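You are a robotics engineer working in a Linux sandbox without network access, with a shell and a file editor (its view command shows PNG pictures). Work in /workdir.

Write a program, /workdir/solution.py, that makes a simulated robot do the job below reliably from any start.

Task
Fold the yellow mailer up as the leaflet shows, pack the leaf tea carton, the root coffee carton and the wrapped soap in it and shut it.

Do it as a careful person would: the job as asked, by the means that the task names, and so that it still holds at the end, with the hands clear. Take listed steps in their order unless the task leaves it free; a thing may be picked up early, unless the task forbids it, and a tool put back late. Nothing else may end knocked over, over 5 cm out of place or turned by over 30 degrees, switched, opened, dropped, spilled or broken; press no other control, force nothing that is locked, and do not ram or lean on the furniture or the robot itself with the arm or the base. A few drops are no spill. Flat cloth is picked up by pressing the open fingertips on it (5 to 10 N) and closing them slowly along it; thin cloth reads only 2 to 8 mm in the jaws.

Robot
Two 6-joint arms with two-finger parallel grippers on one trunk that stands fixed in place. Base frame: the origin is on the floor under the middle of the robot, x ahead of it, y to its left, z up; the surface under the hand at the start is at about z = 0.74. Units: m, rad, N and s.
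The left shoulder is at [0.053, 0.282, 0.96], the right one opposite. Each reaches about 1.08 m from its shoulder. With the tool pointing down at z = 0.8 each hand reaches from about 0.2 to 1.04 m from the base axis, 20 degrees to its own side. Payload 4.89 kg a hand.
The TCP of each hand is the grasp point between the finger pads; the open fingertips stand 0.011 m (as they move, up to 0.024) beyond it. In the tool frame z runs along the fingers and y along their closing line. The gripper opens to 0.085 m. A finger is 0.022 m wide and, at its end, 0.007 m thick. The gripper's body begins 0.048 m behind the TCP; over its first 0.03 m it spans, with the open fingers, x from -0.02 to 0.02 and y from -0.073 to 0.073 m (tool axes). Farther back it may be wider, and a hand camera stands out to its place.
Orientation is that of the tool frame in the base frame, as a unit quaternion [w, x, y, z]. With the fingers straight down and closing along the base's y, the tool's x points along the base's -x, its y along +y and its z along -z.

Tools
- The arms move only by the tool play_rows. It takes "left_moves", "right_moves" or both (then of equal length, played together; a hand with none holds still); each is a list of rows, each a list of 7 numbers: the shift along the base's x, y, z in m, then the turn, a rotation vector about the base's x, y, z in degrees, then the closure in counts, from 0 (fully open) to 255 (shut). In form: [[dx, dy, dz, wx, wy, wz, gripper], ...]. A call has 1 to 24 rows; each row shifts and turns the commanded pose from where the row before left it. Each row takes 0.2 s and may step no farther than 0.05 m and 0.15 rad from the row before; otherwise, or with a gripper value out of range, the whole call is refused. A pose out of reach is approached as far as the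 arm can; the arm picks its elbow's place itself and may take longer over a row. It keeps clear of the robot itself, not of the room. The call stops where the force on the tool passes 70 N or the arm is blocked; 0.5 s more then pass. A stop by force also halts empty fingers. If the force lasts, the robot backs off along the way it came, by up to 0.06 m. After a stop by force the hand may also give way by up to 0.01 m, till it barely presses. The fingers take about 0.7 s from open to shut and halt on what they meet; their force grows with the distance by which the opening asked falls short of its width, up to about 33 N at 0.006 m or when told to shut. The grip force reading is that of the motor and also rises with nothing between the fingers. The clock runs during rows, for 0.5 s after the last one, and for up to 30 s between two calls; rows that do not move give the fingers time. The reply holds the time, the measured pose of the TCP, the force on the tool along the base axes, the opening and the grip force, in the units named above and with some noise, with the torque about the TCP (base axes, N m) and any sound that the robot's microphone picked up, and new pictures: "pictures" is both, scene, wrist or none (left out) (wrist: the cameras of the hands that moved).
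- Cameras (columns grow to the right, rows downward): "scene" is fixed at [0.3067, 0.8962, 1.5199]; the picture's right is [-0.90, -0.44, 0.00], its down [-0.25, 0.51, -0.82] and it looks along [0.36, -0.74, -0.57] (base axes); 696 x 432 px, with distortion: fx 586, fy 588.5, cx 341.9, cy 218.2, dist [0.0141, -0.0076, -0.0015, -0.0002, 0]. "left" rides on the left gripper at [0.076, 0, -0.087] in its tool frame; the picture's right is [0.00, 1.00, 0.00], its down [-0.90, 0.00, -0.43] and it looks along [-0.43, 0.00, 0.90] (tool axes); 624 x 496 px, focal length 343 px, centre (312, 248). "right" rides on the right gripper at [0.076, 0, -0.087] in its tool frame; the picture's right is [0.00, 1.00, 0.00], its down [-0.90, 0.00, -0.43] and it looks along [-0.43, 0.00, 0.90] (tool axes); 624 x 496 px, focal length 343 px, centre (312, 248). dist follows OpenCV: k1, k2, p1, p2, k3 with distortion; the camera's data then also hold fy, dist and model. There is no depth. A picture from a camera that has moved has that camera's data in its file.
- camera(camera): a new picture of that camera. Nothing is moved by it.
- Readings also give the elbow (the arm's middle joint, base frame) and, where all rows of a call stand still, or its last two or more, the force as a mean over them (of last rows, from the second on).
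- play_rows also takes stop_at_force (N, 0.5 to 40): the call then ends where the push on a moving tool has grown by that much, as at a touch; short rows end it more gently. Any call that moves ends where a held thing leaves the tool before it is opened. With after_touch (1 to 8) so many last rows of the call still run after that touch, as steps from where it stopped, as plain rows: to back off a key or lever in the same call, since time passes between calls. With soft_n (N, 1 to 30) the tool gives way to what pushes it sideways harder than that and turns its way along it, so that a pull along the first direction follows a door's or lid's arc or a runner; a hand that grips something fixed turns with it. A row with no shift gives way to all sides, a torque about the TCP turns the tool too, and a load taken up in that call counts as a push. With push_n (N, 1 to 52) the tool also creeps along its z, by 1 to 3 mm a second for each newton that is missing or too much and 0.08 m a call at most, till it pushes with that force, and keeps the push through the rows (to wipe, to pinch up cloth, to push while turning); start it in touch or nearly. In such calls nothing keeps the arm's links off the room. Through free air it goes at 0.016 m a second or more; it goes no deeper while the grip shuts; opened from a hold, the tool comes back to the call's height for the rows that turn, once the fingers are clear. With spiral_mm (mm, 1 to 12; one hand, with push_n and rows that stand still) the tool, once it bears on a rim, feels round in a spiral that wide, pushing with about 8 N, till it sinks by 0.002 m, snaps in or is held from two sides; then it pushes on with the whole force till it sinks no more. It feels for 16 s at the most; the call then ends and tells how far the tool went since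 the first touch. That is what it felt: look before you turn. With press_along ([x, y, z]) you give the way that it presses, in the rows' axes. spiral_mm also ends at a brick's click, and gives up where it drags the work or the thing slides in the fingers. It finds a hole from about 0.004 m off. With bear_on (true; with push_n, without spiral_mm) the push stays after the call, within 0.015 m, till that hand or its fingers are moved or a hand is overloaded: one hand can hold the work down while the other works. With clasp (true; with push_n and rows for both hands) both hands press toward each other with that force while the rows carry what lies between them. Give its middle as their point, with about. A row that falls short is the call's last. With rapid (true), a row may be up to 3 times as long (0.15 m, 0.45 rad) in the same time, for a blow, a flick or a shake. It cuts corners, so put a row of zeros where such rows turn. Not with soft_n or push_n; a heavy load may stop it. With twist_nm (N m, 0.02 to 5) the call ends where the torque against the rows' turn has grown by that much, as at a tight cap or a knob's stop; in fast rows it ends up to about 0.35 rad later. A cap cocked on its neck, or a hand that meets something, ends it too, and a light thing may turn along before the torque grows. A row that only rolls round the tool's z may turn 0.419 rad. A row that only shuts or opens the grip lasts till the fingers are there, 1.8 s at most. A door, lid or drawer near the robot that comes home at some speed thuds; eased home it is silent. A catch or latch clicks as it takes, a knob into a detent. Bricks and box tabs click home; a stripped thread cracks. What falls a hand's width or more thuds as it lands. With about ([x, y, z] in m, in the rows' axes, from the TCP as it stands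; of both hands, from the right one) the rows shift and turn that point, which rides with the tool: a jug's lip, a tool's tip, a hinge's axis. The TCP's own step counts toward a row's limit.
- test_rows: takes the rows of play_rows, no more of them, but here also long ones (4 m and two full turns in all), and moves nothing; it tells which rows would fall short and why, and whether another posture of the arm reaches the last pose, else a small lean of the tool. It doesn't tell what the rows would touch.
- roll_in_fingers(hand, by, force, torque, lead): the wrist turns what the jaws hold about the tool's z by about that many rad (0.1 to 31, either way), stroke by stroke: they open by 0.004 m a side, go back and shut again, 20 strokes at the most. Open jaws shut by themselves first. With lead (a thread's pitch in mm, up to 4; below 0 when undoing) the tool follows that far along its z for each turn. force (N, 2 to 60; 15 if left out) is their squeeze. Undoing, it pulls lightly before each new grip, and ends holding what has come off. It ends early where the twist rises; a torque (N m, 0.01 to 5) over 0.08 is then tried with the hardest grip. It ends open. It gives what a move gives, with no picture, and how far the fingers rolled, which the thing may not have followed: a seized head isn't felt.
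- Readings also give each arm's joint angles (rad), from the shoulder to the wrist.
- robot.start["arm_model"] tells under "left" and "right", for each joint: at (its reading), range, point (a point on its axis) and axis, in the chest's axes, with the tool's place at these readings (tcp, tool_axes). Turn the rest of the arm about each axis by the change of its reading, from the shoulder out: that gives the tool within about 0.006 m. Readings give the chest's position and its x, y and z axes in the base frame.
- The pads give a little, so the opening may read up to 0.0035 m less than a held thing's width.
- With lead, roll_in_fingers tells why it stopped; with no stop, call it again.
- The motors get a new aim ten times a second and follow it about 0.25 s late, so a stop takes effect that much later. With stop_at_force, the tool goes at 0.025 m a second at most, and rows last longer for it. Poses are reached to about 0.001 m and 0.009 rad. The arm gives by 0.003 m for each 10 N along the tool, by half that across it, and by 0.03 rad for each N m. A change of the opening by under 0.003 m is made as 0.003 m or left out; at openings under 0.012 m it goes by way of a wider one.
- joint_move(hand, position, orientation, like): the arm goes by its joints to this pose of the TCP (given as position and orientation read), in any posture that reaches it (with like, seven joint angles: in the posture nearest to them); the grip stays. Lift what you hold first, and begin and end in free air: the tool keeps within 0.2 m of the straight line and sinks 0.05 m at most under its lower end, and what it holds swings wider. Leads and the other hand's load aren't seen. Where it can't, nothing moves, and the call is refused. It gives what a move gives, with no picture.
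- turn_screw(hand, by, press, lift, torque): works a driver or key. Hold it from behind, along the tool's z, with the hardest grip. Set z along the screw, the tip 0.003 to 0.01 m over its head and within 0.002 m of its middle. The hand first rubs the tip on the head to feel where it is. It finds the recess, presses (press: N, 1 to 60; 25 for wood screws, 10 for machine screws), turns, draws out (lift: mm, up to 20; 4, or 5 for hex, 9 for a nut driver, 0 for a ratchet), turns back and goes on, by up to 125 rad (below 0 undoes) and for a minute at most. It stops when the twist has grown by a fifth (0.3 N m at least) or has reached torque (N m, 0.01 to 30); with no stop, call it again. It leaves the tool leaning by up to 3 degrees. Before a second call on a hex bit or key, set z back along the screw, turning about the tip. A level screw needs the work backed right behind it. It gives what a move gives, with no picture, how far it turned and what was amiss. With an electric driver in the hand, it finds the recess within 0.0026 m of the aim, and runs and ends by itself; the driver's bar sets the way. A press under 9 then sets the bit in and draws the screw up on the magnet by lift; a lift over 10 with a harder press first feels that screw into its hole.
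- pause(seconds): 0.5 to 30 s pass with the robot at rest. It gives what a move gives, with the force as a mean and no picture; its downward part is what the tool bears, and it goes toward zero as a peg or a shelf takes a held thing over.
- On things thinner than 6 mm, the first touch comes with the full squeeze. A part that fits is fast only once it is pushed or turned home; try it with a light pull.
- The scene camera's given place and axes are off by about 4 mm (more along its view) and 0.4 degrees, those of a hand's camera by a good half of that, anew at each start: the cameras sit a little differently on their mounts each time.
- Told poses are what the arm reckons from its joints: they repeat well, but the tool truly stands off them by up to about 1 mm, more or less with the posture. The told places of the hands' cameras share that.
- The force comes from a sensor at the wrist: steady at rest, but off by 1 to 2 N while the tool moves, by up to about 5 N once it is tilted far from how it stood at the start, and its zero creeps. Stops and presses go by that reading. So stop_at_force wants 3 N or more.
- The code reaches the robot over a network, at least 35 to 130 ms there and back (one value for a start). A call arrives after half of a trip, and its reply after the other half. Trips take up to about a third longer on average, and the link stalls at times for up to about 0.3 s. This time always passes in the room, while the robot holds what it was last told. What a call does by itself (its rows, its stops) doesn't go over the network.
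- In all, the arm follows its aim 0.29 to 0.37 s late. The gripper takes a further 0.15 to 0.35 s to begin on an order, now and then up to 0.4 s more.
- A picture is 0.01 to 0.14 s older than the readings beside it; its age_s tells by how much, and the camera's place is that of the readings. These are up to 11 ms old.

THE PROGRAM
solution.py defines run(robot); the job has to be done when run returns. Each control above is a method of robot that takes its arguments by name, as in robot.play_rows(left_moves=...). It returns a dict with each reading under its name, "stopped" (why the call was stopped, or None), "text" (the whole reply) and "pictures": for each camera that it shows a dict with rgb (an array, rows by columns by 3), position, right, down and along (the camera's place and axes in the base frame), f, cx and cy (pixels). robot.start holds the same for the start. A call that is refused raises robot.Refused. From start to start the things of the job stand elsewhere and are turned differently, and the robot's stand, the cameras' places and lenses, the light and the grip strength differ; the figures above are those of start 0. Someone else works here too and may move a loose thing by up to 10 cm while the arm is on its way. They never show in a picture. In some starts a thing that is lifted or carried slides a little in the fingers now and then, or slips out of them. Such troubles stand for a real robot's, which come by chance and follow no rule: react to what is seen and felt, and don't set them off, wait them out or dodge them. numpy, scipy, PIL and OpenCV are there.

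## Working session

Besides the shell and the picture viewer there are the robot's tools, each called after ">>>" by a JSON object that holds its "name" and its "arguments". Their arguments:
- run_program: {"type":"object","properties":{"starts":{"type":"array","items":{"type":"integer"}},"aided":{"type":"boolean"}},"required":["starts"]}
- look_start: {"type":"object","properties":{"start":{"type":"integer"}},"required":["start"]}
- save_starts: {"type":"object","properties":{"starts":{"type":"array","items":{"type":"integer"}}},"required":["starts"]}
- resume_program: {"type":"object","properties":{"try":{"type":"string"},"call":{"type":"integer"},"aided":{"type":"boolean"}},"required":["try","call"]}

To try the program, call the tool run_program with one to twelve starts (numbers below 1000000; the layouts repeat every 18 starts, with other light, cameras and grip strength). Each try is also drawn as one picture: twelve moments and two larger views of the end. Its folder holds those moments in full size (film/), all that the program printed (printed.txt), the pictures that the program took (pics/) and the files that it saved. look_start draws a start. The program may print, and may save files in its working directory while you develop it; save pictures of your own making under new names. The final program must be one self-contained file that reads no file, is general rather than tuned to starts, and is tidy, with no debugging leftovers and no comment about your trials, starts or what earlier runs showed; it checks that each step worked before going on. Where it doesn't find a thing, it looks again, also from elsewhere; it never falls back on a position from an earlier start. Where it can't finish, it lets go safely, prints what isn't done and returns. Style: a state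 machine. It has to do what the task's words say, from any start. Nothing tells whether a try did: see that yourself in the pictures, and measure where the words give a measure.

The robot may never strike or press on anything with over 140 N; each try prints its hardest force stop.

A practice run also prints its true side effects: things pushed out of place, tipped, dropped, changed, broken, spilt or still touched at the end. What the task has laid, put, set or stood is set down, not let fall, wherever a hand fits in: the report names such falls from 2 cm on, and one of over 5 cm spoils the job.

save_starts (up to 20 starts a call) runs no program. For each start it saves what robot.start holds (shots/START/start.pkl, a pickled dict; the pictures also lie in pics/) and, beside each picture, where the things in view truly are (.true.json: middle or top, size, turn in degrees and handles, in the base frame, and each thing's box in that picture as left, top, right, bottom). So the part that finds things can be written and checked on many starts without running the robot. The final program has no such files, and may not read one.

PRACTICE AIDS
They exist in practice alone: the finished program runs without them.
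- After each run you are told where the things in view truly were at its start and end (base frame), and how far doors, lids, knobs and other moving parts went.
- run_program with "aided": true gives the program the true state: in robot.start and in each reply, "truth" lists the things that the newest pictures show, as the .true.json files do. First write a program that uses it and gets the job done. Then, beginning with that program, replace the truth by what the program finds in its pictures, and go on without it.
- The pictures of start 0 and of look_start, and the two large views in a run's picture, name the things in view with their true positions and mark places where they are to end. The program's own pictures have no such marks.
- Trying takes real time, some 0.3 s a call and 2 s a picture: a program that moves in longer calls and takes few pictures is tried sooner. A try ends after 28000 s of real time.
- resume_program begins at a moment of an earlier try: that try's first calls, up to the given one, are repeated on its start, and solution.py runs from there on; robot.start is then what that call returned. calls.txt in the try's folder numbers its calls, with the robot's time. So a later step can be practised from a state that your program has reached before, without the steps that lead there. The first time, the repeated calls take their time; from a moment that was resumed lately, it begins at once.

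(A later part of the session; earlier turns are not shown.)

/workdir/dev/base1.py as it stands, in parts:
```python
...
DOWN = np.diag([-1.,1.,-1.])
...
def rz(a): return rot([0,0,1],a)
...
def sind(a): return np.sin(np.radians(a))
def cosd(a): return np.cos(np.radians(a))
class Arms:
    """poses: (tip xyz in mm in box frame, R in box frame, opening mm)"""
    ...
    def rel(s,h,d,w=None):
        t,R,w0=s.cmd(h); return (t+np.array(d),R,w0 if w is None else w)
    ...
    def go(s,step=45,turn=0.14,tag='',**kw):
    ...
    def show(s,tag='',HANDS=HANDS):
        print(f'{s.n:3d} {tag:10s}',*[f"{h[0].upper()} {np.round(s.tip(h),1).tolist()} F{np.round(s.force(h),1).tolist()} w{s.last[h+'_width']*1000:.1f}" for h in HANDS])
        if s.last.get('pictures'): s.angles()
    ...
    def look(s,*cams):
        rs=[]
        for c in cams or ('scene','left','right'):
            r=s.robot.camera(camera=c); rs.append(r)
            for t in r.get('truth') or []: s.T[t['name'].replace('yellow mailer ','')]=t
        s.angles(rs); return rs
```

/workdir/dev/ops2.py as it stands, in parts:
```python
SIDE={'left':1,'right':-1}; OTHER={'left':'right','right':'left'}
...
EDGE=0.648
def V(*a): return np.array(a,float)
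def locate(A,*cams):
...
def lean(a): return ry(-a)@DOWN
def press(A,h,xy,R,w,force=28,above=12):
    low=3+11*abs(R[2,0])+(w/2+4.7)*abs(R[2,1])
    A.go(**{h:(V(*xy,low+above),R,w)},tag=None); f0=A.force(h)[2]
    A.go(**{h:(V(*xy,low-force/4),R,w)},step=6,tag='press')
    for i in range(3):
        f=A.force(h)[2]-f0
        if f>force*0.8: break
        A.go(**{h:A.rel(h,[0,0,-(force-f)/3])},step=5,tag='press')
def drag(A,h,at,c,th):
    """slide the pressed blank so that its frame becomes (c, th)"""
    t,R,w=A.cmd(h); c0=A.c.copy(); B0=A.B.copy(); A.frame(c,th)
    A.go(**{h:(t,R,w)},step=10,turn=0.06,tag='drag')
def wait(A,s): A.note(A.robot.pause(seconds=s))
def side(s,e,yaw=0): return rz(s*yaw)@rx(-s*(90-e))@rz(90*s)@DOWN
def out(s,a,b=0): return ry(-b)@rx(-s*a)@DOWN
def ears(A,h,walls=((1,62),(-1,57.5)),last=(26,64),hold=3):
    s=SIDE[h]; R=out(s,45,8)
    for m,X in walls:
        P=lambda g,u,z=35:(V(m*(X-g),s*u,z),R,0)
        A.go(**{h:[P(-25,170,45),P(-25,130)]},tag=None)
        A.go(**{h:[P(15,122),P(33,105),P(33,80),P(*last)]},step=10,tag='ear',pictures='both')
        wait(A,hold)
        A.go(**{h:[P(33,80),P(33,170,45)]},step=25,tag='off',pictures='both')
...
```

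View /workdir/runs/020_start10/film.png

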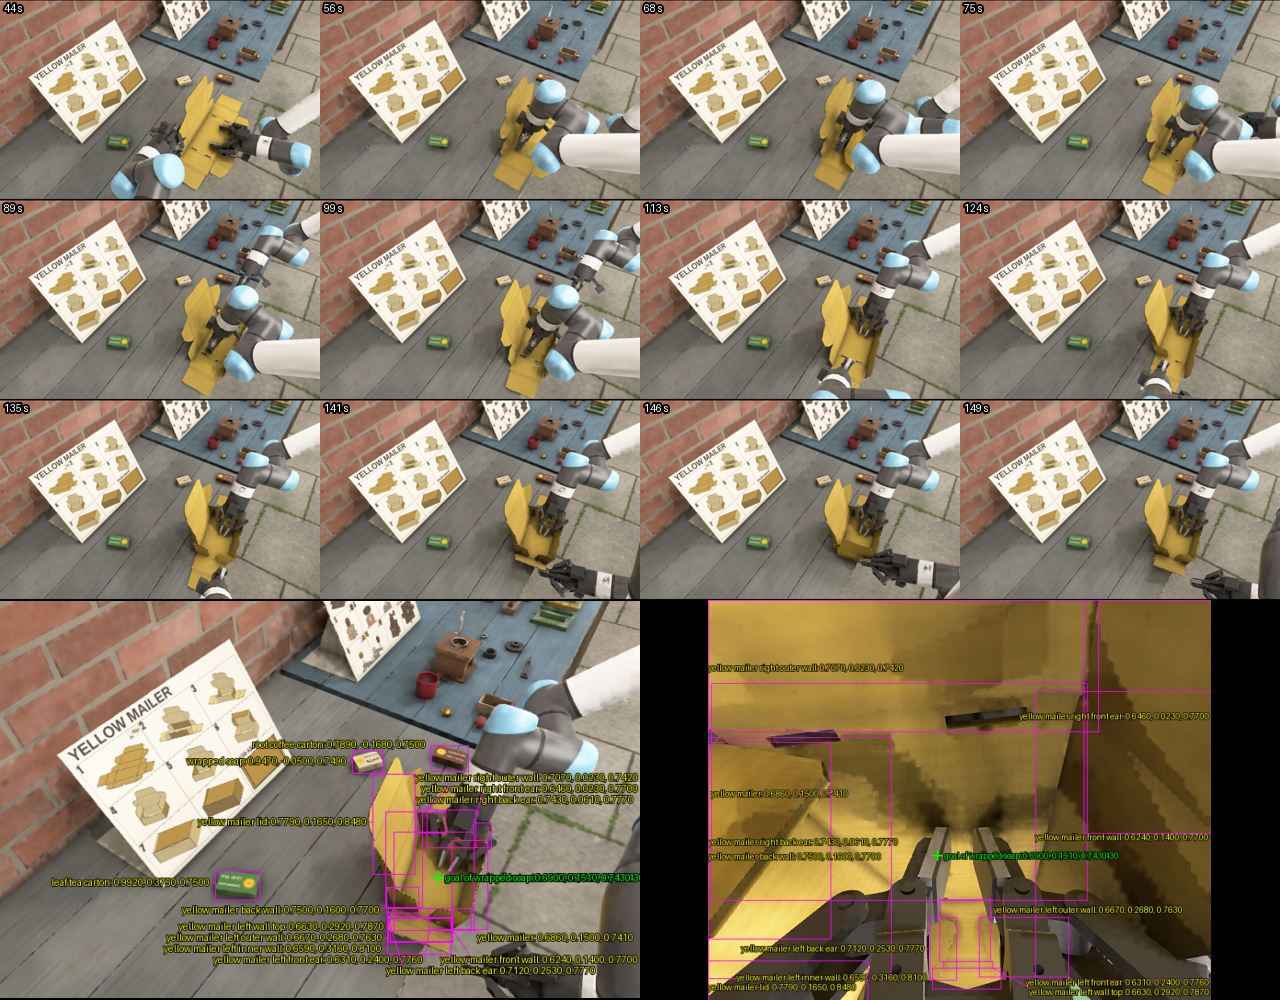

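```bash
cd /workdir && ls runs/020_start10/pics/*.png | tr '\n' ' ' | sed 's#runs/020_start10/pics/##g'; cat > dev/mont.py <<'E'
import sys, cv2, numpy as np, glob
# mont.py run crop(x0,y0,x1,y1|-) scale names...
run=glob.glob(f'runs/{int(sys.argv[1]):03d}_*')[0]; crop=sys.argv[2]; k=float(sys.argv[3]); ims=[]
for n in sys.argv[4:]:
    for f in sorted(glob.glob(f'{run}/pics/{n}*.png') or glob.glob(f'{run}/film/{n}*.png')):
        im=cv2.imread(f)
        if crop!='-' and ('left' not in f and 'right' not in f):
            x0,y0,x1,y1=map(int,crop.split(',')); im=im[y0:y1,x0:x1]
        h=int(k); im=cv2.resize(im,(int(im.shape[1]*h/im.shape[0]),h),interpolation=cv2.INTER_CUBIC if h>im.shape[0] else cv2.INTER_AREA)
        cv2.putText(im,f.split('/')[-1][:-4],(3,14),0,0.5,(0,0,255),1); ims.append(im)
rows=[[]]
for im in ims:
    if sum(i.shape[1] for i in rows[-1])+im.shape[1]>1400: rows.append([])
    rows[-1].append(im)
rows=[np.hstack(r) for r in rows]; W=max(r.shape[1] for r in rows)
cv2.imwrite('tmp/a.png',np.vstack([np.pad(r,((0,0),(0,W-r.shape[1]),(0,0))) for r in rows]))
E
python3 dev/mont.py 20 250,80,560,400 380 '06*scene' '07[0-4]*scene' '07[0-2]_left'
```

```text
064_scene.png 067_scene.png 070_right.png 070_scene.png 072_right.png 072_scene.png 074_right.png 074_scene.png 076_right.png 076_scene.png 086_scene.png 088_left.png 088_scene.png 090_left.png 090_scene.png 092_left.png 092_scene.png 094_left.png 094_scene.png 095_scene.png 096_scene.png 097_scene.png 099_scene.png 100_left.png 101_right.png 102_scene.png 
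```

View /workdir/tmp/a.png

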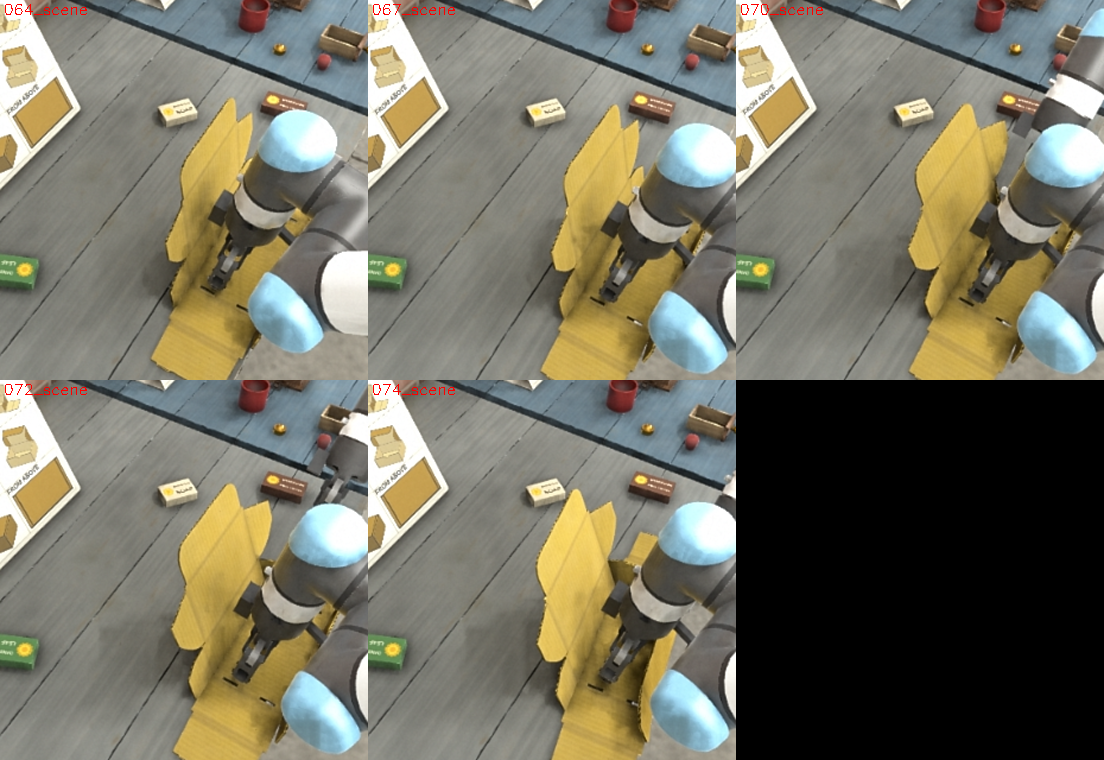

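```bash
cd /workdir && head -3 runs/020_start10/printed.txt && cat >> dev/ops2.py <<'E'
def inner(s,u,z,a,w,X=0,b=8):
    """pose with the inner pad's tip edge at (u,z)"""
    return (V(X,s*(u+w/2*cosd(a)),z-w/2*sind(a)),out(s,a,b),w)
def roll(A,h,start=35,pics='scene'):
    s=SIDE[h]; w=60
    up=lambda a,l,r=104:inner(s,98.3+r*cosd(a)+6*sind(a),1.5+r*sind(a)-6*cosd(a),l,w)
    A.go(**{h:[up(start,60,150),up(start,60)]},tag='ready',pictures=pics)
    A.go(**{h:[up(a,np.interp(a,[45,90],[60,35])) for a in range(start+5,91,5)]},tag='up',pictures=pics)
    def over(c,l,w):
        r=np.interp(c,[0,90,180],[41,41,35]); cu=np.interp(c,[0,90,180],[98.3,98.3,92.2]); o=np.interp(c,[0,60,180],[6,1.5,1.5])
        return inner(s,cu-r*sind(c)+o*cosd(c),63+r*cosd(c)+o*sind(c),l,w)
    A.go(**{h:[over(c,35-c/4,w) for c in range(10,51,10)]},tag='c50',pictures=pics)
    A.go(**{h:[over(c,35-c/4,w) for c in range(60,91,10)]},tag='c90',pictures=pics)
    A.go(**{h:[over(100,9,54),over(110,6,48),over(120,3,44)]},tag='c120',pictures=pics)
    A.go(**{h:[over(130,0,38),over(140,0,34),over(150,0,28)]},tag='c150',pictures=pics)
    A.go(**{h:[over(160,0,22),over(170,0,16)]},tag='c170',pictures=pics)
    A.go(**{h:[(V(0,s*95.2,28),out(s,0,8),0)]*4},tag='pinch',pictures=pics)
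    A.go(**{h:[(V(0,s*95.2,28),out(s,0,8),30)]*3},tag='open',pictures='both')
E
cat > dev/x.py <<'E'
def run(robot):
    A=Arms(robot); locate(A,'scene')
    A.go(left=[(V(-90,240,50),out(1,30,40),60),(V(-80,250,60),out(1,60,8),60)],tag=None)
    roll(A,'left')
E
cat dev/base1.py dev/ops2.py dev/x.py > solution.py; tail -2 runs/020_start10/calls.txt
```

```text
       ([0.711, 0.149, 0.741], -89.0, 0) BW=77 FW=84 LBE=-1 LFE=-8 LLW=2 L=1 RBE=-1 RFE=-8
  1            L [22.0, 35.6, 3.8] F[-1.4, 0.8, 21.5] w85.5
  2 drag       L [24.9, 35.3, 3.0] F[7.8, 0.3, 19.4] w87.6
83 146.3 s camera
84 148.6 s play_rows
```

>>> {"name": "resume_program", "arguments": {"try": "runs/020_start10", "call": 84, "aided": true}}

```text
start 10: the program ran to its end; ended at 169 s after 11 calls; force stops 0; side effects: gift box is still touched; gift box left inner is still touched; gift box front is still touched; picture: runs/021_start10/film.png
truly, at the start (base frame, m): yellow mailer middle [0.772, 0.152, 0.741], turned -85.0 degrees; leaf tea carton middle [0.992, 0.375, 0.75], turned 24.0 degrees; yellow mailer inside top [0.776, 0.153, 0.743], turned -85.0 degrees; root coffee carton middle [0.789, -0.168, 0.75], turned -173.0 degrees; wrapped soap middle [0.947, -0.05, 0.749], turned -126.0 degrees; yellow mailer left front ear middle [0.679, 0.263, 0.741], turned to -0.0 degrees (shut 90.0, open 0.0); crank knob middle [0.772, -0.325, 0.754], turned -90.0 degrees; yellow mailer left wall top middle [0.758, 0.315, 0.741], turned to 0.0 degrees (shut 90.0, open 0.0); yellow mailer left outer wall middle [0.761, 0.281, 0.741], turned to -0.0 degrees (shut 90.0, open 0.0); yellow mailer left inner wall middle [0.755, 0.348, 0.741], turned to 0.0 degrees (shut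 90.0, open 0.0); yellow mailer front wall middle [0.688, 0.145, 0.741], turned to 0.0 degrees (shut 90.0, open 0.0); mill drawer middle [0.753, -0.405, 0.758], turned -90.0 degrees; yellow mailer right inner wall middle [0.789, -0.043, 0.741], turned to 0.0 degrees (shut 90.0, open 0.0); yellow mailer left back ear middle [0.844, 0.278, 0.741], turned to 0.0 degrees (shut 90.0, open 0.0); knurled nut middle [0.862, -0.325, 0.748], turned -90.0 degrees; yellow mailer right front ear middle [0.699, 0.027, 0.741], turned to -0.0 degrees (shut 90.0, open 0.0)
truly, at the end (base frame, m): yellow mailer middle [0.686, 0.15, 0.741], turned -81.0 degrees; leaf tea carton middle [0.992, 0.375, 0.75], turned 24.0 degrees; yellow mailer inside top [0.69, 0.151, 0.743], turned -81.0 degrees; root coffee carton middle [0.789, -0.168, 0.75], turned -173.0 degrees; wrapped soap middle [0.947, -0.05, 0.749], turned -126.0 degrees; yellow mailer left wall top middle [0.671, 0.246, 0.805], turned to 36.8 degrees (shut 90.0, open 0.0); yellow mailer left inner wall middle [0.674, 0.227, 0.783], turned to 109.4 degrees (shut 90.0, open 0.0); yellow mailer left outer wall middle [0.67, 0.248, 0.772], turned to 89.2 degrees (shut 90.0, open 0.0); yellow mailer left front ear middle [0.631, 0.238, 0.776], turned to 89.1 degrees (shut 90.0, open 0.0); yellow mailer left back ear middle [0.713, 0.251, 0.777], turned to 89.2 degrees (shut 90.0, open 0.0); yellow mailer front wall middle [0.624, 0.14, 0.77], turned to 72.3 degrees (shut 90.0, open 0.0); yellow mailer right back ear middle [0.744, 0.062, 0.777], turned to 86.5 degrees (shut 90.0, open 0.0); yellow mailer back wall middle [0.751, 0.161, 0.77], turned to 68.4 degrees (shut 90.0, open 0.0); yellow mailer right front ear middle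 [0.645, 0.023, 0.77], turned to 5.7 degrees (shut 90.0, open 0.0); yellow mailer right outer wall middle [0.707, 0.023, 0.742], turned to 0.1 degrees (shut 90.0, open 0.0); yellow mailer left lid wing middle [0.75, 0.265, 0.853], turned to 44.6 degrees (shut 90.0, open 0.0)
truly, parts that move: yellow mailer left front ear turns from 90 (shut) to 0 (open) degrees: -0 at the start, -7.9 to 146.8 on the way, 89.1 at the end; yellow mailer left wall top turns from 90 (shut) to 0 (open) degrees: 0 at the start, 0 to 57.5 on the way, 36.8 at the end; yellow mailer left outer wall turns from 90 (shut) to 0 (open) degrees: -0 at the start, -0 to 96.1 on the way, 89.2 at the end; yellow mailer left inner wall turns from 90 (shut) to 0 (open) degrees: 0 at the start, 0 to 110.9 on the way, 109.4 at the end; yellow mailer front wall turns from 90 (shut) to 0 (open) degrees: 0 at the start, 0 to 115.9 on the way, 72.3 at the end; yellow mailer right inner wall turns from 90 (shut) to 0 (open) degrees: 0 at the start, 0 to 0.1 on the way, 0.1 at the end; yellow mailer left back ear turns from 90 (shut) to 0 (open) degrees: 0 at the start, -1 to 147.6 on the way, 89.2 at the end; yellow mailer right front ear turns from 90 (shut) to 0 (open) degrees: -0 at the start, -7.9 to 5.7 on the way, 5.7 at the end
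       ([0.686, 0.15, 0.741], -81.0, 0) BW=70 FW=73 LFE=84 LOW=45 RBE=86 RFE=6
  2 ready      L [-0.2, 203.1, 31.0] F[-0.8, 5.0, 2.6] w59.7
       ([0.686, 0.15, 0.741], -81.0, 0) BW=70 FW=72 LBE=84 LFE=84 LOW=45 RBE=86 RFE=6
  3 up         L [-0.4, 129.1, 88.5] F[-0.1, 2.0, -1.8] w59.1
       ([0.686, 0.15, 0.741], -81.0, 0) BW=70 FW=72 LBE=88 LFE=88 LIW=4 LLW=45 LOW=87 RBE=86 RFE=6
  4 c50        L [-0.5, 96.4, 80.5] F[0.2, 2.4, 0.6] w59.7
       ([0.686, 0.15, 0.741], -81.0, 0) BW=70 FW=72 LBE=107 LFE=110 LIW=13 LLW=45 LOW=96 LWT=27 RBE=86 RFE=6
  5 c90        L [-0.9, 86.8, 58.7] F[-1.7, 1.2, 2.6] w59.7
       ([0.686, 0.15, 0.741], -81.0, 0) BW=69 FW=72 LBE=112 LFE=112 LIW=31 LLW=45 LOW=96 LWT=58 RBE=86 RFE=6
  6 c120       L [-0.8, 82.2, 49.1] F[-2.8, -1.9, 10.6] w45.9
       ([0.686, 0.15, 0.741], -81.0, 0) BW=69 FW=72 LBE=109 LFE=110 LIW=69 LLW=45 LOW=96 LWT=48 RBE=86 RFE=6
  7 c150       L [-0.4, 85.7, 41.7] F[-4.2, -5.4, 22.9] w31.5
       ([0.686, 0.15, 0.741], -81.0, 0) BW=68 FW=72 LBE=91 LFE=91 LIW=103 LLW=45 LOW=90 LWT=41 RBE=86 RFE=6
  8 c170       L [-0.4, 88.9, 42.1] F[-4.7, -8.4, 29.3] w24.0
       ([0.686, 0.15, 0.741], -81.0, 0) BW=68 FW=72 LBE=89 LFE=89 LIW=108 LLW=45 LOW=89 LWT=38 RBE=86 RFE=6
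  9 pinch      L [-0.4, 89.1, 42.1] F[-6.9, -13.0, 31.4] w23.7
       ([0.686, 0.15, 0.741], -81.0, 0) BW=68 FW=72 LBE=89 LFE=89 LIW=111 LLW=45 LOW=89 LWT=36 RBE=86 RFE=6
 10 open       L [-0.1, 90.5, 38.8] F[-4.2, -9.7, 22.0] w32.1
       ([0.686, 0.15, 0.741], -81.0, 0) BW=68 FW=72 LBE=89 LFE=89 LIW=110 LLW=45 LOW=89 LWT=37 RBE=86 RFE=6
```

```bash
cd /workdir && ls runs/021_start10/pics/*.png | sed 's#.*/##' | tr '\n' ' '; python3 dev/mont.py 21 330,200,530,400 440 '10[78]_scene' '11[2]_'
```

```text
113_scene.png 114_scene.png 116_scene.png 117_scene.png 118_scene.png 119_scene.png 120_scene.png 121_scene.png 122_scene.png 123_scene.png 124_left.png 124_scene.png Traceback (most recent call last):
  File "/workdir/dev/mont.py", line 15, in <module>
    rows=[np.hstack(r) for r in rows]; W=max(r.shape[1] for r in rows)
          ~~~~~~~~~^^^
    return _nx.concatenate(arrs, 1, dtype=dtype, casting=casting)
           ~~~~~~~~~~~~~~~^^^^^^^^^^^^^^^^^^^^^^^^^^^^^^^^^^^^^^^
ValueError: need at least one array to concatenate
```

View /workdir/tmp/a.png

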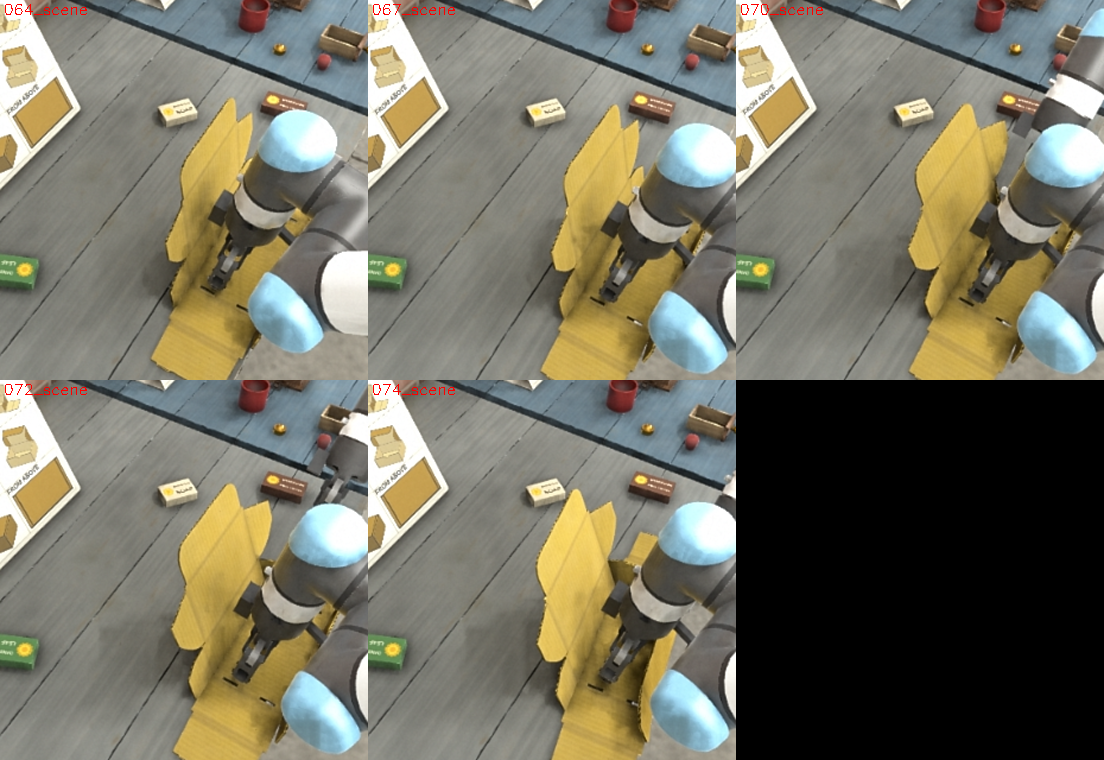

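```bash
cd /workdir && python3 dev/mont.py 21 330,200,530,400 400 '119_scene' '124_'
```

```text
(no output)
```

View /workdir/tmp/a.png

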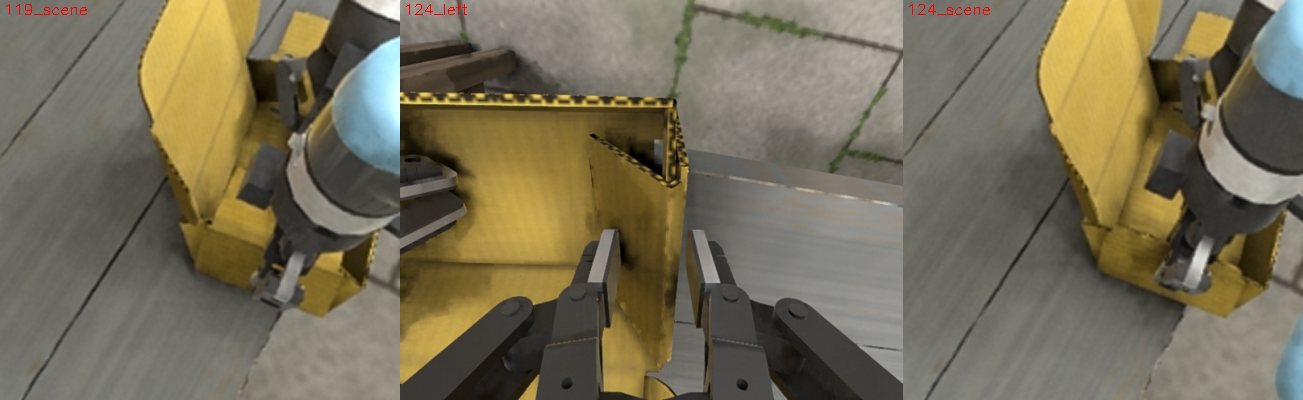

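```bash
cd /workdir
cat > dev/x.py <<'E'
def run(robot):
    A=Arms(robot); locate(A,'scene')
    R=lean(60)
    A.go(left=A.rel('left',[0,0,-5]))
    def arc(a,r=50):
        d=V(-cosd(a),0,sind(a)); n=V(sind(a),0,cosd(a))
        return (V(-54,-55,1.5)+r*d-n*(1.5+11*abs(R[:,0]@n)),R,0)
    A.go(right=arc(70),tag=None)
    for top,hold in ((156,30),(170,5)):
        A.go(right=[arc(a) for a in np.linspace(75,top,12)],tag=f'top{top}',pictures='scene')
        wait(A,hold); A.show(); A.look('scene')
        A.go(right=[arc(a) for a in np.linspace(top,70,10)],tag='back',pictures='scene')
    R=out(-1,35,0)
    P=lambda a:(V(-54-60*cosd(a)+12.5,-75,45),R,0)
    A.go(right=[(V(-90,-90,100),lean(50),0),(V(-30,-110,100),R,0),(V(-30,-75,45),R,0)],tag=None)
    for a in (78,70,60):
        A.go(right=P(a),step=5,tag=f'out{a}',pictures='scene'); wait(A,3); A.show()
        A.go(right=P(100),step=5,tag='free',pictures='scene')
    A.go(right=[(V(-30,-110,100),R,0),(V(-100,-110,100),R,0),(V(-100,-75,45),R,0)],tag=None)
    A.go(right=(V(-65,-75,45),R,0),step=5,tag='in',pictures='scene'); wait(A,3); A.show()
    A.go(right=(V(-100,-75,45),R,0),step=5,tag='free',pictures='scene')
    wait(A,20); A.look('scene')
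E
cat dev/base1.py dev/ops2.py dev/x.py > solution.py
```

```text
(no output)
```

>>> {"name": "resume_program", "arguments": {"try": "runs/019_start10", "call": 47, "aided": true}}

```text
start 10: the program ran to its end; ended at 183 s after 27 calls; force stops 0; side effects: gift box is still touched; picture: runs/022_start10/film.png
truly, at the start (base frame, m): yellow mailer middle [0.772, 0.152, 0.741], turned -85.0 degrees; leaf tea carton middle [0.992, 0.375, 0.75], turned 24.0 degrees; yellow mailer inside top [0.776, 0.153, 0.743], turned -85.0 degrees; root coffee carton middle [0.789, -0.168, 0.75], turned -173.0 degrees; wrapped soap middle [0.947, -0.05, 0.749], turned -126.0 degrees; yellow mailer left front ear middle [0.679, 0.263, 0.741], turned to -0.0 degrees (shut 90.0, open 0.0); crank knob middle [0.772, -0.325, 0.754], turned -90.0 degrees; yellow mailer left wall top middle [0.758, 0.315, 0.741], turned to 0.0 degrees (shut 90.0, open 0.0); yellow mailer left outer wall middle [0.761, 0.281, 0.741], turned to -0.0 degrees (shut 90.0, open 0.0); yellow mailer left inner wall middle [0.755, 0.348, 0.741], turned to 0.0 degrees (shut 90.0, open 0.0); yellow mailer front wall middle [0.688, 0.145, 0.741], turned to 0.0 degrees (shut 90.0, open 0.0); mill drawer middle [0.753, -0.405, 0.758], turned -90.0 degrees; yellow mailer right inner wall middle [0.789, -0.043, 0.741], turned to 0.0 degrees (shut 90.0, open 0.0); yellow mailer left back ear middle [0.844, 0.278, 0.741], turned to 0.0 degrees (shut 90.0, open 0.0); knurled nut middle [0.862, -0.325, 0.748], turned -90.0 degrees; yellow mailer right front ear middle [0.699, 0.027, 0.741], turned to -0.0 degrees (shut 90.0, open 0.0)
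truly, at the end (base frame, m): yellow mailer middle [0.71, 0.15, 0.741], turned -90.0 degrees; leaf tea carton middle [0.992, 0.375, 0.75], turned 24.0 degrees; yellow mailer inside top [0.714, 0.15, 0.743], turned -90.0 degrees; root coffee carton middle [0.789, -0.168, 0.75], turned -173.0 degrees; wrapped soap middle [0.947, -0.05, 0.749], turned -126.0 degrees; yellow mailer right front ear middle [0.647, 0.035, 0.772], turned to -32.1 degrees (shut 90.0, open 0.0); yellow mailer back wall middle [0.771, 0.15, 0.771], turned to 77.0 degrees (shut 90.0, open 0.0); yellow mailer front wall middle [0.659, 0.15, 0.772], turned to 95.0 degrees (shut 90.0, open 0.0); yellow mailer left back ear middle [0.771, 0.269, 0.77], turned to -0.9 degrees (shut 90.0, open 0.0); yellow mailer left outer wall middle [0.71, 0.279, 0.742], turned to 0.1 degrees (shut 90.0, open 0.0); yellow mailer left front ear middle [0.643, 0.263, 0.772], turned to -40.9 degrees (shut 90.0, open 0.0); yellow mailer lid middle [0.789, 0.15, 0.852], turned to 1.0 degrees (shut 90.0, open 0.0); yellow mailer right outer wall middle [0.711, 0.021, 0.742], turned to 0.2 degrees (shut 90.0, open 0.0); yellow mailer left wall top middle [0.71, 0.313, 0.742], turned to -0.0 degrees (shut 90.0, open 0.0); yellow mailer right wall top middle [0.711, -0.013, 0.742], turned to -0.0 degrees (shut 90.0, open 0.0); yellow mailer left lid wing middle [0.788, 0.26, 0.853], turned to 1.4 degrees (shut 90.0, open 0.0)
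truly, parts that move: yellow mailer left front ear turns from 90 (shut) to 0 (open) degrees: -0 at the start, -74.3 to -0 on the way, -40.9 at the end; yellow mailer left wall top turns from 90 (shut) to 0 (open) degrees: 0 at the start, 0 to 0 on the way, -0 at the end; yellow mailer left outer wall turns from 90 (shut) to 0 (open) degrees: -0 at the start, -0 to 0.1 on the way, 0.1 at the end; yellow mailer left inner wall turns from 90 (shut) to 0 (open) degrees: 0 at the start, 0 to 0 on the way, 0 at the end; yellow mailer front wall turns from 90 (shut) to 0 (open) degrees: 0 at the start, 0 to 159.9 on the way, 95 at the end; yellow mailer right inner wall turns from 90 (shut) to 0 (open) degrees: 0 at the start, 0 to 0 on the way, 0 at the end; yellow mailer left back ear turns from 90 (shut) to 0 (open) degrees: 0 at the start, -1 to 0 on the way, -0.9 at the end; yellow mailer right front ear turns from 90 (shut) to 0 (open) degrees: -0 at the start, -74.3 to -0 on the way, -32.1 at the end
5.8, 3.7] F[-2.2, 1.0, 30.4] w86.1 R [-14.8, -55.2, 33.3] F[-10.7, -4.8, 10.1] w0.0
       ([0.712, 0.149, 0.741], -89.0, 0) BW=77 FW=147 LBE=-1 LFE=-28 L=1 RBE=-1 RFE=-28
  4 back       R [-80.0, -55.5, 45.2] F[-1.6, -2.5, 1.9] w0.0
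       ([0.712, 0.149, 0.741], -89.0, 0) BW=77 FW=88 LBE=-1 LFE=-13 LLW=1 L=1 RFE=-13
  5 top170     R [-12.2, -54.8, 30.1] F[-18.5, -7.3, 22.3] w0.0
       ([0.713, 0.149, 0.741], -88.0, 0) BW=77 FW=152 LBE=-1 LFE=-44 L=1 RBE=-1 RFE=-44
  5            L [23.2, 35.7, 3.7] F[-0.2, 1.2, 29.7] w86.1 R [-9.8, -54.7, 25.6] F[-13.4, -5.5, 13.6] w0.0
       ([0.713, 0.149, 0.741], -88.0, 0) BW=77 FW=160 LBE=-1 LFE=-74 L=1 RBE=-1 RFE=-74
  6 back       R [-80.0, -55.2, 45.0] F[-1.7, -2.0, 1.6] w0.0
       ([0.713, 0.149, 0.741], -88.0, 0) BW=77 FW=95 LBE=-1 LFE=-41 LLW=1 L=1 RBE=-1 RFE=-41
  8 out78      R [-52.7, -74.7, 44.5] F[1.2, 0.2, 0.6] w0.0
       ([0.713, 0.149, 0.741], -88.0, 0) BW=77 FW=71 LBE=-1 LFE=-41 L=1 RBE=-1 RFE=-41
  8            L [23.2, 35.7, 3.7] F[-1.2, 1.3, 30.5] w86.1 R [-53.0, -74.6, 45.0] F[0.6, 1.2, 0.4] w0.0
  9 free       R [-30.5, -75.1, 44.7] F[-0.8, 0.4, 1.1] w0.0
       ([0.713, 0.149, 0.741], -88.0, 0) BW=77 FW=76 LBE=-1 LFE=-41 L=1 RBE=-1 RFE=-41
 10 out70      R [-60.4, -75.3, 45.0] F[2.0, -0.2, 1.2] w0.0
       ([0.711, 0.15, 0.741], -89.0, 0) BW=77 FW=66 LBE=-1 LFE=-41 L=1 RBE=-1 RFE=-33
 10            L [22.2, 35.3, 3.5] F[-3.6, 1.7, 31.4] w86.1 R [-60.9, -75.2, 44.8] F[1.6, -0.4, 0.9] w0.0
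 11 free       R [-30.6, -75.0, 45.2] F[-0.6, 0.7, 0.4] w0.0
       ([0.711, 0.15, 0.741], -89.0, 0) BW=77 FW=76 LBE=-1 LFE=-41 L=1 RBE=-1 RFE=-33
 12 out60      R [-69.4, -75.3, 45.7] F[2.8, 1.1, 0.4] w0.0
       ([0.71, 0.15, 0.742], -90.0, 0) BW=77 FW=58 LBE=-1 LFE=-41 L=1 RBE=-1 RFE=-27
 12            L [21.5, 34.9, 3.7] F[-5.0, 1.5, 31.5] w86.4 R [-70.2, -75.3, 45.7] F[2.2, 0.6, 0.3] w0.0
 13 free       R [-30.7, -75.0, 45.3] F[-0.9, 0.1, 0.5] w0.0
       ([0.71, 0.15, 0.741], -90.0, 0) BW=77 FW=76 LBE=-1 LFE=-41 L=1 RBE=-1 RFE=-32
 15 in         R [-65.3, -75.1, 44.3] F[-1.3, 1.4, 0.5] w0.0
       ([0.71, 0.15, 0.741], -90.0, 0) BW=77 FW=95 LBE=-1 LFE=-41 L=1 RBE=-1 RFE=-32
 15            L [21.7, 35.0, 3.7] F[-4.7, 1.8, 31.1] w86.4 R [-65.0, -75.2, 44.5] F[-1.0, 0.7, 0.5] w0.0
 16 free       R [-99.8, -74.9, 45.0] F[-0.8, 1.0, 0.1] w0.0
       ([0.71, 0.15, 0.741], -90.0, 0) BW=77 FW=95 LBE=-1 LFE=-41 LLW=1 L=1 RFE=-32
       ([0.71, 0.15, 0.741], -90.0, 0) BW=77 FW=95 LBE=-1 LFE=-41 LLW=1 L=1 RFE=-32
```

```bash
cd /workdir
python3 - <<'E'
s=open('/workdir/dev/ops2.py').read()
i=s.index('def ears('); j=s.index('def inner(')
s=s[:i]+'''def ear(A,h,m,pics=None):
    s=SIDE[h]; R=out(s,52,8)
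    P=lambda g,u,z=25,R=R:(V(m*(54-g),s*u,z),R,0)
    A.go(**{h:[P(-38,175,35),P(-38,128)]},tag=None)
    R2=out(s,48,14 if m>0 else 0)
    A.go(**{h:[P(14,128),P(30,112),P(34,97,27),P(36,82,30,R2),P(18,66,32,R2)]},step=10,tag='ear',**({'pictures':pics} if pics else {}))
    wait(A,3)
    A.go(**{h:[P(33,82,30,R2),P(30,175,35)]},step=25,tag=None)
def square(A,h,m):
    s=SIDE[h]; R=out(s,52,8)
    if m<0: A.go(**{h:[(V(-100,s*150,50),R,0),(V(-100,s*75,50),R,0),(V(-66,s*75,50),R,0),(V(-66,s*75,50),R,0),(V(-90,s*75,50),R,0),(V(-90,s*175,50),R,0)]},step=20,tag=None)
    else: A.go(**{h:[(V(135,s*175,110),R,0),(V(135,s*122,110),R,0),(V(62,s*122,122),R,0),(V(62,s*122,122),R,0),(V(85,s*122,122),R,0),(V(85,s*180,110),R,0)]},step=20,tag=None)
def hold1(A,h,X=5):
    s=SIDE[h]; R=out(s,5,10)
    A.go(**{h:(V(X-15,s*36,90),R,0)},tag=None)
    press(A,h,(X,s*36),R,0,25)
def backwall(A):
    s=1
    arc=lambda a,r=122:(V(54+r*cosd(a),104,r*sind(a)),side(1,15),0)
    def on(a,r,u,e):
        R=side(1,e); d=V(cosd(a),0,sind(a)); n=V(sind(a),0,-cosd(a))
        return (V(54,u,1.5)+r*d+n*(1.5+11*abs(R[:,0]@n)+4.7*abs(R[:,1]@n)),R,0)
    A.go(left=[arc(a) for a in range(25,131,7)],tag='130',pictures='scene')
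    A.go(left=[on(135,122,104,45),on(135,115,70,70)],step=10,tag='in',pictures='scene')
    A.go(left=[on(132,60,65,70),on(132,48,65,70)],step=10,tag='down',pictures='scene')
    A.go(left=[on(a,48,65,70) for a in range(138,163,6)],tag='162',pictures='scene')
    wait(A,4); A.show(); A.look('scene')
    A.go(left=[on(a,48,65,70) for a in (150,140,132)]+[on(132,115,70,70),on(132,122,104,45),arc(126)],step=15,tag='up',pictures='scene')
    A.go(left=[arc(a) for a in range(120,69,-10)],tag='back',pictures='scene')
    A.go(left=A.rel('left',[0,80,40]),right=[(V(-20,0,18),lean(68),85),(V(-50,0,18),lean(68),85),(V(-150,0,25),lean(68),85)],tag=None)
def frontwall(A):
    H=lean(8); R=lean(60)
    A.go(left=[(V(40,230,200),rz(45)@DOWN,85),(V(-30,150,200),H,85),(V(0,35,80),lean(12),85)],right=(V(-150,-55,20),R,0),tag=None)
    press(A,'left',(19,35),lean(12),85,28)
    def arc(a,r=50):
        d=V(-cosd(a),0,sind(a)); n=V(sind(a),0,cosd(a))
        return (V(-54,-55,1.5)+r*d-n*(1.5+11*abs(R[:,0]@n)),R,0)
    A.go(right=[(V(-135,-55,-30),R,0),(V(-100,-55,-30),R,0)]+[arc(a) for a in range(0,163,9)],tag='162',pictures='scene')
    wait(A,4); A.show(); A.look('scene')
    A.go(right=[arc(a) for a in range(150,69,-10)]+[(V(-130,-80,60),R,0)],tag='back',pictures='scene')
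def raise_side(A,h):
    s=SIDE[h]; R=lean(70)
    def arc(a,X,r=50):
        d=V(0,s*cosd(a),sind(a)); n=V(0,-s*sind(a),cosd(a))
        return (V(X,s*98.3,1.5)+r*d-n*(1.5+13*sind(a)+18*cosd(a)),R,0)
    A.go(**{h:[(V(-90,s*190,60),R,0),(V(-80,s*148,-30),R,0),(V(-35,s*148,-30),R,0)]},tag='under')
    A.go(**{h:[arc(a,-35) for a in range(0,61,10)]+[arc(a,-30) for a in range(70,91,10)]},tag='90',pictures='scene')
    wait(A,2)
    A.go(**{h:[arc(a,-30) for a in range(80,39,-10)]+[arc(40,-80),(V(-90,s*240,50),out(s,30,40),60),(V(-80,s*250,60),out(s,60,8),60)]},tag='off')
'''+s[j:]
open('/workdir/dev/ops2.py','w').write(s)
E
cat > dev/x.py <<'E'
def run(robot):
    A=Arms(robot); locate(A,'scene')
    backwall(A); locate(A,'scene')
    frontwall(A)
    drag(A,'left',None,(EDGE+0.021,A.c[1]),0)
    locate(A,'scene')
    A.go(right=[(V(-110,-190,70),out(-1,52,8),0)],tag=None)
    ear(A,'right',-1,'both'); ear(A,'right',1,'both')
    A.go(left=[A.rel('left',[-20,0,100]),(V(-20,190,100),out(1,52,8),0)],right=[(V(-20,-170,110),out(-1,30,10),0)],tag=None)
    hold1(A,'right')
    locate(A,'scene')
    ear(A,'left',-1,'scene'); square(A,'left',-1); ear(A,'left',1,'scene'); square(A,'left',1)
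    locate(A,'scene')
    raise_side(A,'left')
    locate(A,'scene')
E
cat dev/base1.py dev/ops2.py dev/x.py > solution.py
```

```text
(no output)
```

>>> {"name": "resume_program", "arguments": {"try": "runs/017_start10", "call": 20, "aided": true}}

```text
start 10: the program ran to its end; ended at 155 s after 53 calls; force stops 3, the hardest at 102 N; side effects: gift box on the floor; picture: runs/023_start10/film.png
truly, at the start (base frame, m): yellow mailer middle [0.772, 0.152, 0.741], turned -85.0 degrees; leaf tea carton middle [0.992, 0.375, 0.75], turned 24.0 degrees; yellow mailer inside top [0.776, 0.153, 0.743], turned -85.0 degrees; root coffee carton middle [0.789, -0.168, 0.75], turned -173.0 degrees; wrapped soap middle [0.947, -0.05, 0.749], turned -126.0 degrees; yellow mailer left front ear middle [0.679, 0.263, 0.741], turned to -0.0 degrees (shut 90.0, open 0.0); crank knob middle [0.772, -0.325, 0.754], turned -90.0 degrees; yellow mailer left wall top middle [0.758, 0.315, 0.741], turned to 0.0 degrees (shut 90.0, open 0.0); yellow mailer left outer wall middle [0.761, 0.281, 0.741], turned to -0.0 degrees (shut 90.0, open 0.0); yellow mailer left inner wall middle [0.755, 0.348, 0.741], turned to 0.0 degrees (shut 90.0, open 0.0); yellow mailer front wall middle [0.688, 0.145, 0.741], turned to 0.0 degrees (shut 90.0, open 0.0); mill drawer middle [0.753, -0.405, 0.758], turned -90.0 degrees; yellow mailer right inner wall middle [0.789, -0.043, 0.741], turned to 0.0 degrees (shut 90.0, open 0.0); yellow mailer left back ear middle [0.844, 0.278, 0.741], turned to 0.0 degrees (shut 90.0, open 0.0); knurled nut middle [0.862, -0.325, 0.748], turned -90.0 degrees; yellow mailer right front ear middle [0.699, 0.027, 0.741], turned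 to -0.0 degrees (shut 90.0, open 0.0)
truly, at the end (base frame, m): yellow mailer middle [0.751, 0.202, 0.063], turned -81.0 degrees; leaf tea carton middle [0.992, 0.375, 0.75], turned 24.0 degrees; root coffee carton middle [0.789, -0.168, 0.75], turned -173.0 degrees; wrapped soap middle [0.947, -0.05, 0.749], turned -126.0 degrees; mailer leaflet middle [1.203, 0.241, 0.873], turned -91.0 degrees
truly, parts that move: yellow mailer left front ear turns from 90 (shut) to 0 (open) degrees: -0 at the start, -0 to -0 on the way, 0 at the end; yellow mailer left wall top turns from 90 (shut) to 0 (open) degrees: 0 at the start, 0 to 0 on the way, -0 at the end; yellow mailer left outer wall turns from 90 (shut) to 0 (open) degrees: -0 at the start, -0 to 0.4 on the way, 0.1 at the end; yellow mailer left inner wall turns from 90 (shut) to 0 (open) degrees: 0 at the start, 0 to 0 on the way, -0 at the end; yellow mailer front wall turns from 90 (shut) to 0 (open) degrees: 0 at the start, 0 to 1.3 on the way, 1.3 at the end; yellow mailer right inner wall turns from 90 (shut) to 0 (open) degrees: 0 at the start, 0 to 0 on the way, 0 at the end; yellow mailer left back ear turns from 90 (shut) to 0 (open) degrees: 0 at the start, -48.4 to 0 on the way, -22.2 at the end; yellow mailer right front ear turns from 90 (shut) to 0 (open) degrees: -0 at the start, -0 to 1.4 on the way, 1.4 at the end
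] F[-1.8, 2.7, -0.5] w0.0
       ([0.714, 0.151, 0.741], -89.0, 0) BW=89 FW=1 LBE=-24 LLW=2 L=2 RBE=-24 RFE=1
       ([0.634, 0.148, 0.005], -94.0, 2) 
   ! 8 ["right hand out of reach, approached as far as the arm can: row 11 (row 11: the arm would meet the robot's body; short by 0.007 m and 0.017 rad)", 'heard: thud']
 10 press      L [19.2, 35.0, 1.5] F[-2.0, 1.3, 8.7] w85.5
 11 press      L [19.2, 35.1, 1.3] F[-6.0, 0.9, 22.4] w85.5
 12 162        R [-9.7, -54.7, 26.2] F[-2.1, -2.9, 1.6] w0.0
       ([0.751, 0.202, 0.063], -81.0, 81) 
 12            L [19.3, 35.1, 1.3] F[-6.1, 1.3, 22.1] w85.5 R [-9.7, -54.8, 26.3] F[-1.7, -2.6, 1.6] w0.0
       ([0.751, 0.202, 0.063], -81.0, 81) 
 13 back       R [-130.6, -80.4, 61.1] F[-1.0, -2.8, 1.7] w0.0
       ([0.751, 0.202, 0.063], -81.0, 81) 
 14 drag       L [17.0, 34.2, -1.1] F[-7.9, -0.4, 14.8] w87.9
       ([0.751, 0.202, 0.063], -81.0, 81) 
 17 ear        R [-36.2, -66.0, 33.2] F[-0.6, 0.8, 1.2] w0.0
       ([0.751, 0.202, 0.063], -81.0, 81) 
 20 ear        R [35.2, -66.4, 33.1] F[-1.1, 0.7, 1.0] w0.0
       ([0.751, 0.202, 0.063], -81.0, 81) 
 25 press      R [4.4, -36.3, 2.1] F[-1.9, -1.0, 5.0] w0.0
 26 press      R [4.4, -36.3, 2.0] F[-4.5, -2.2, 15.0] w0.0
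 27 press      R [4.4, -36.3, 1.9] F[-6.3, -3.4, 22.1] w0.0
       ([0.751, 0.202, 0.063], -81.0, 81) 
 29 ear        L [-36.1, 66.0, 31.3] F[-0.3, 2.4, -0.9] w0.0
       ([0.751, 0.202, 0.063], -81.0, 81) 
 33 ear        L [36.5, 66.3, 31.3] F[-0.4, 2.1, -1.7] w0.0
       ([0.751, 0.202, 0.063], -81.0, 81) 
       ([0.751, 0.202, 0.063], -81.0, 81) 
   ! 36 ['stops so far: 1, the hardest at 87 N', 'stopped in row 14 (left hand): the force on the tool passed its limit at 87 N (the readings are from after the stop); the commanded pose is now the measured one']
 36 under      L [-84.9, 156.1, -13.1] F[-10.4, -0.1, -5.0] w0.0
   ! 37 ['stops so far: 2, the hardest at 102 N', 'stopped in row 3 (left hand): the force on the tool passed its limit at 102 N (the readings are from after the stop); the commanded pose is now the measured one']
 37 90         L [-84.7, 154.3, -13.1] F[-7.0, 2.0, 0.5] w1.2
       ([0.751, 0.202, 0.063], -81.0, 81) 
   ! 38 ['stops so far: 3, the hardest at 102 N', 'stopped in row 3 (left hand): the force on the tool passed its limit at 82 N (the readings are from after the stop); the commanded pose is now the measured one']
 38 off        L [-86.3, 151.5, -10.1] F[-5.9, -1.1, 5.3] w3.6
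       ([0.751, 0.202, 0.063], -81.0, 81)
```

```bash
cd /workdir && head -26 runs/023_start10/printed.txt | sed 's/(\[[^)]*)//'; tail -1 runs/023_start10/calls.txt
```

```text
        BW=20 FW=1 LLW=13 L=8 RFE=1 ROW=1
  1 130        L [-23.9, 103.8, 93.8] F[0.5, 2.9, 0.2] w0.0
        BW=132 FW=1 LLW=6 L=7
  2 in         L [-21.7, 70.1, 87.8] F[-0.4, 1.4, 0.9] w0.0
        BW=133 FW=1 LLW=2 L=5 RFE=1
  3 down       L [27.6, 65.0, 41.7] F[-0.3, 0.3, 2.5] w0.0
        BW=132 FW=1 LLW=2 L=1 RFE=1
  4 162        L [16.7, 65.1, 30.3] F[12.0, -0.5, 16.0] w0.0
        BW=148 FW=1 LBE=-28 LLW=1 L=-4 RBE=-28
  4            L [14.9, 65.2, 27.4] F[9.3, 0.0, 12.4] w0.0 R [-16.1, 1.1, 12.5] F[-0.9, -2.9, 27.9] w85.5
        BW=152 FW=1 LBE=-48 LLW=1 L=-11 RBE=-48
  5 up         L [-17.7, 103.8, 97.6] F[-0.7, 2.6, 0.9] w0.0
        BW=131 FW=1 LBE=-24 LLW=2 L=2
  6 back       L [96.0, 103.9, 113.9] F[-1.8, 2.7, -0.5] w0.0
        BW=89 FW=1 LBE=-24 LLW=2 L=2 RBE=-24 RFE=1
        
   ! 8 ["right hand out of reach, approached as far as the arm can: row 11 (row 11: the arm would meet the robot's body; short by 0.007 m and 0.017 rad)", 'heard: thud']
 10 press      L [19.2, 35.0, 1.5] F[-2.0, 1.3, 8.7] w85.5
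 11 press      L [19.2, 35.1, 1.3] F[-6.0, 0.9, 22.4] w85.5
 12 162        R [-9.7, -54.7, 26.2] F[-2.1, -2.9, 1.6] w0.0
        
 12            L [19.3, 35.1, 1.3] F[-6.1, 1.3, 22.1] w85.5 R [-9.7, -54.8, 26.3] F[-1.7, -2.6, 1.6] w0.0
        
 13 back       R [-130.6, -80.4, 61.1] F[-1.0, -2.8, 1.7] w0.0
        
 14 drag       L [17.0, 34.2, -1.1] F[-7.9, -0.4, 14.8] w87.9
73 155.3 s camera
```

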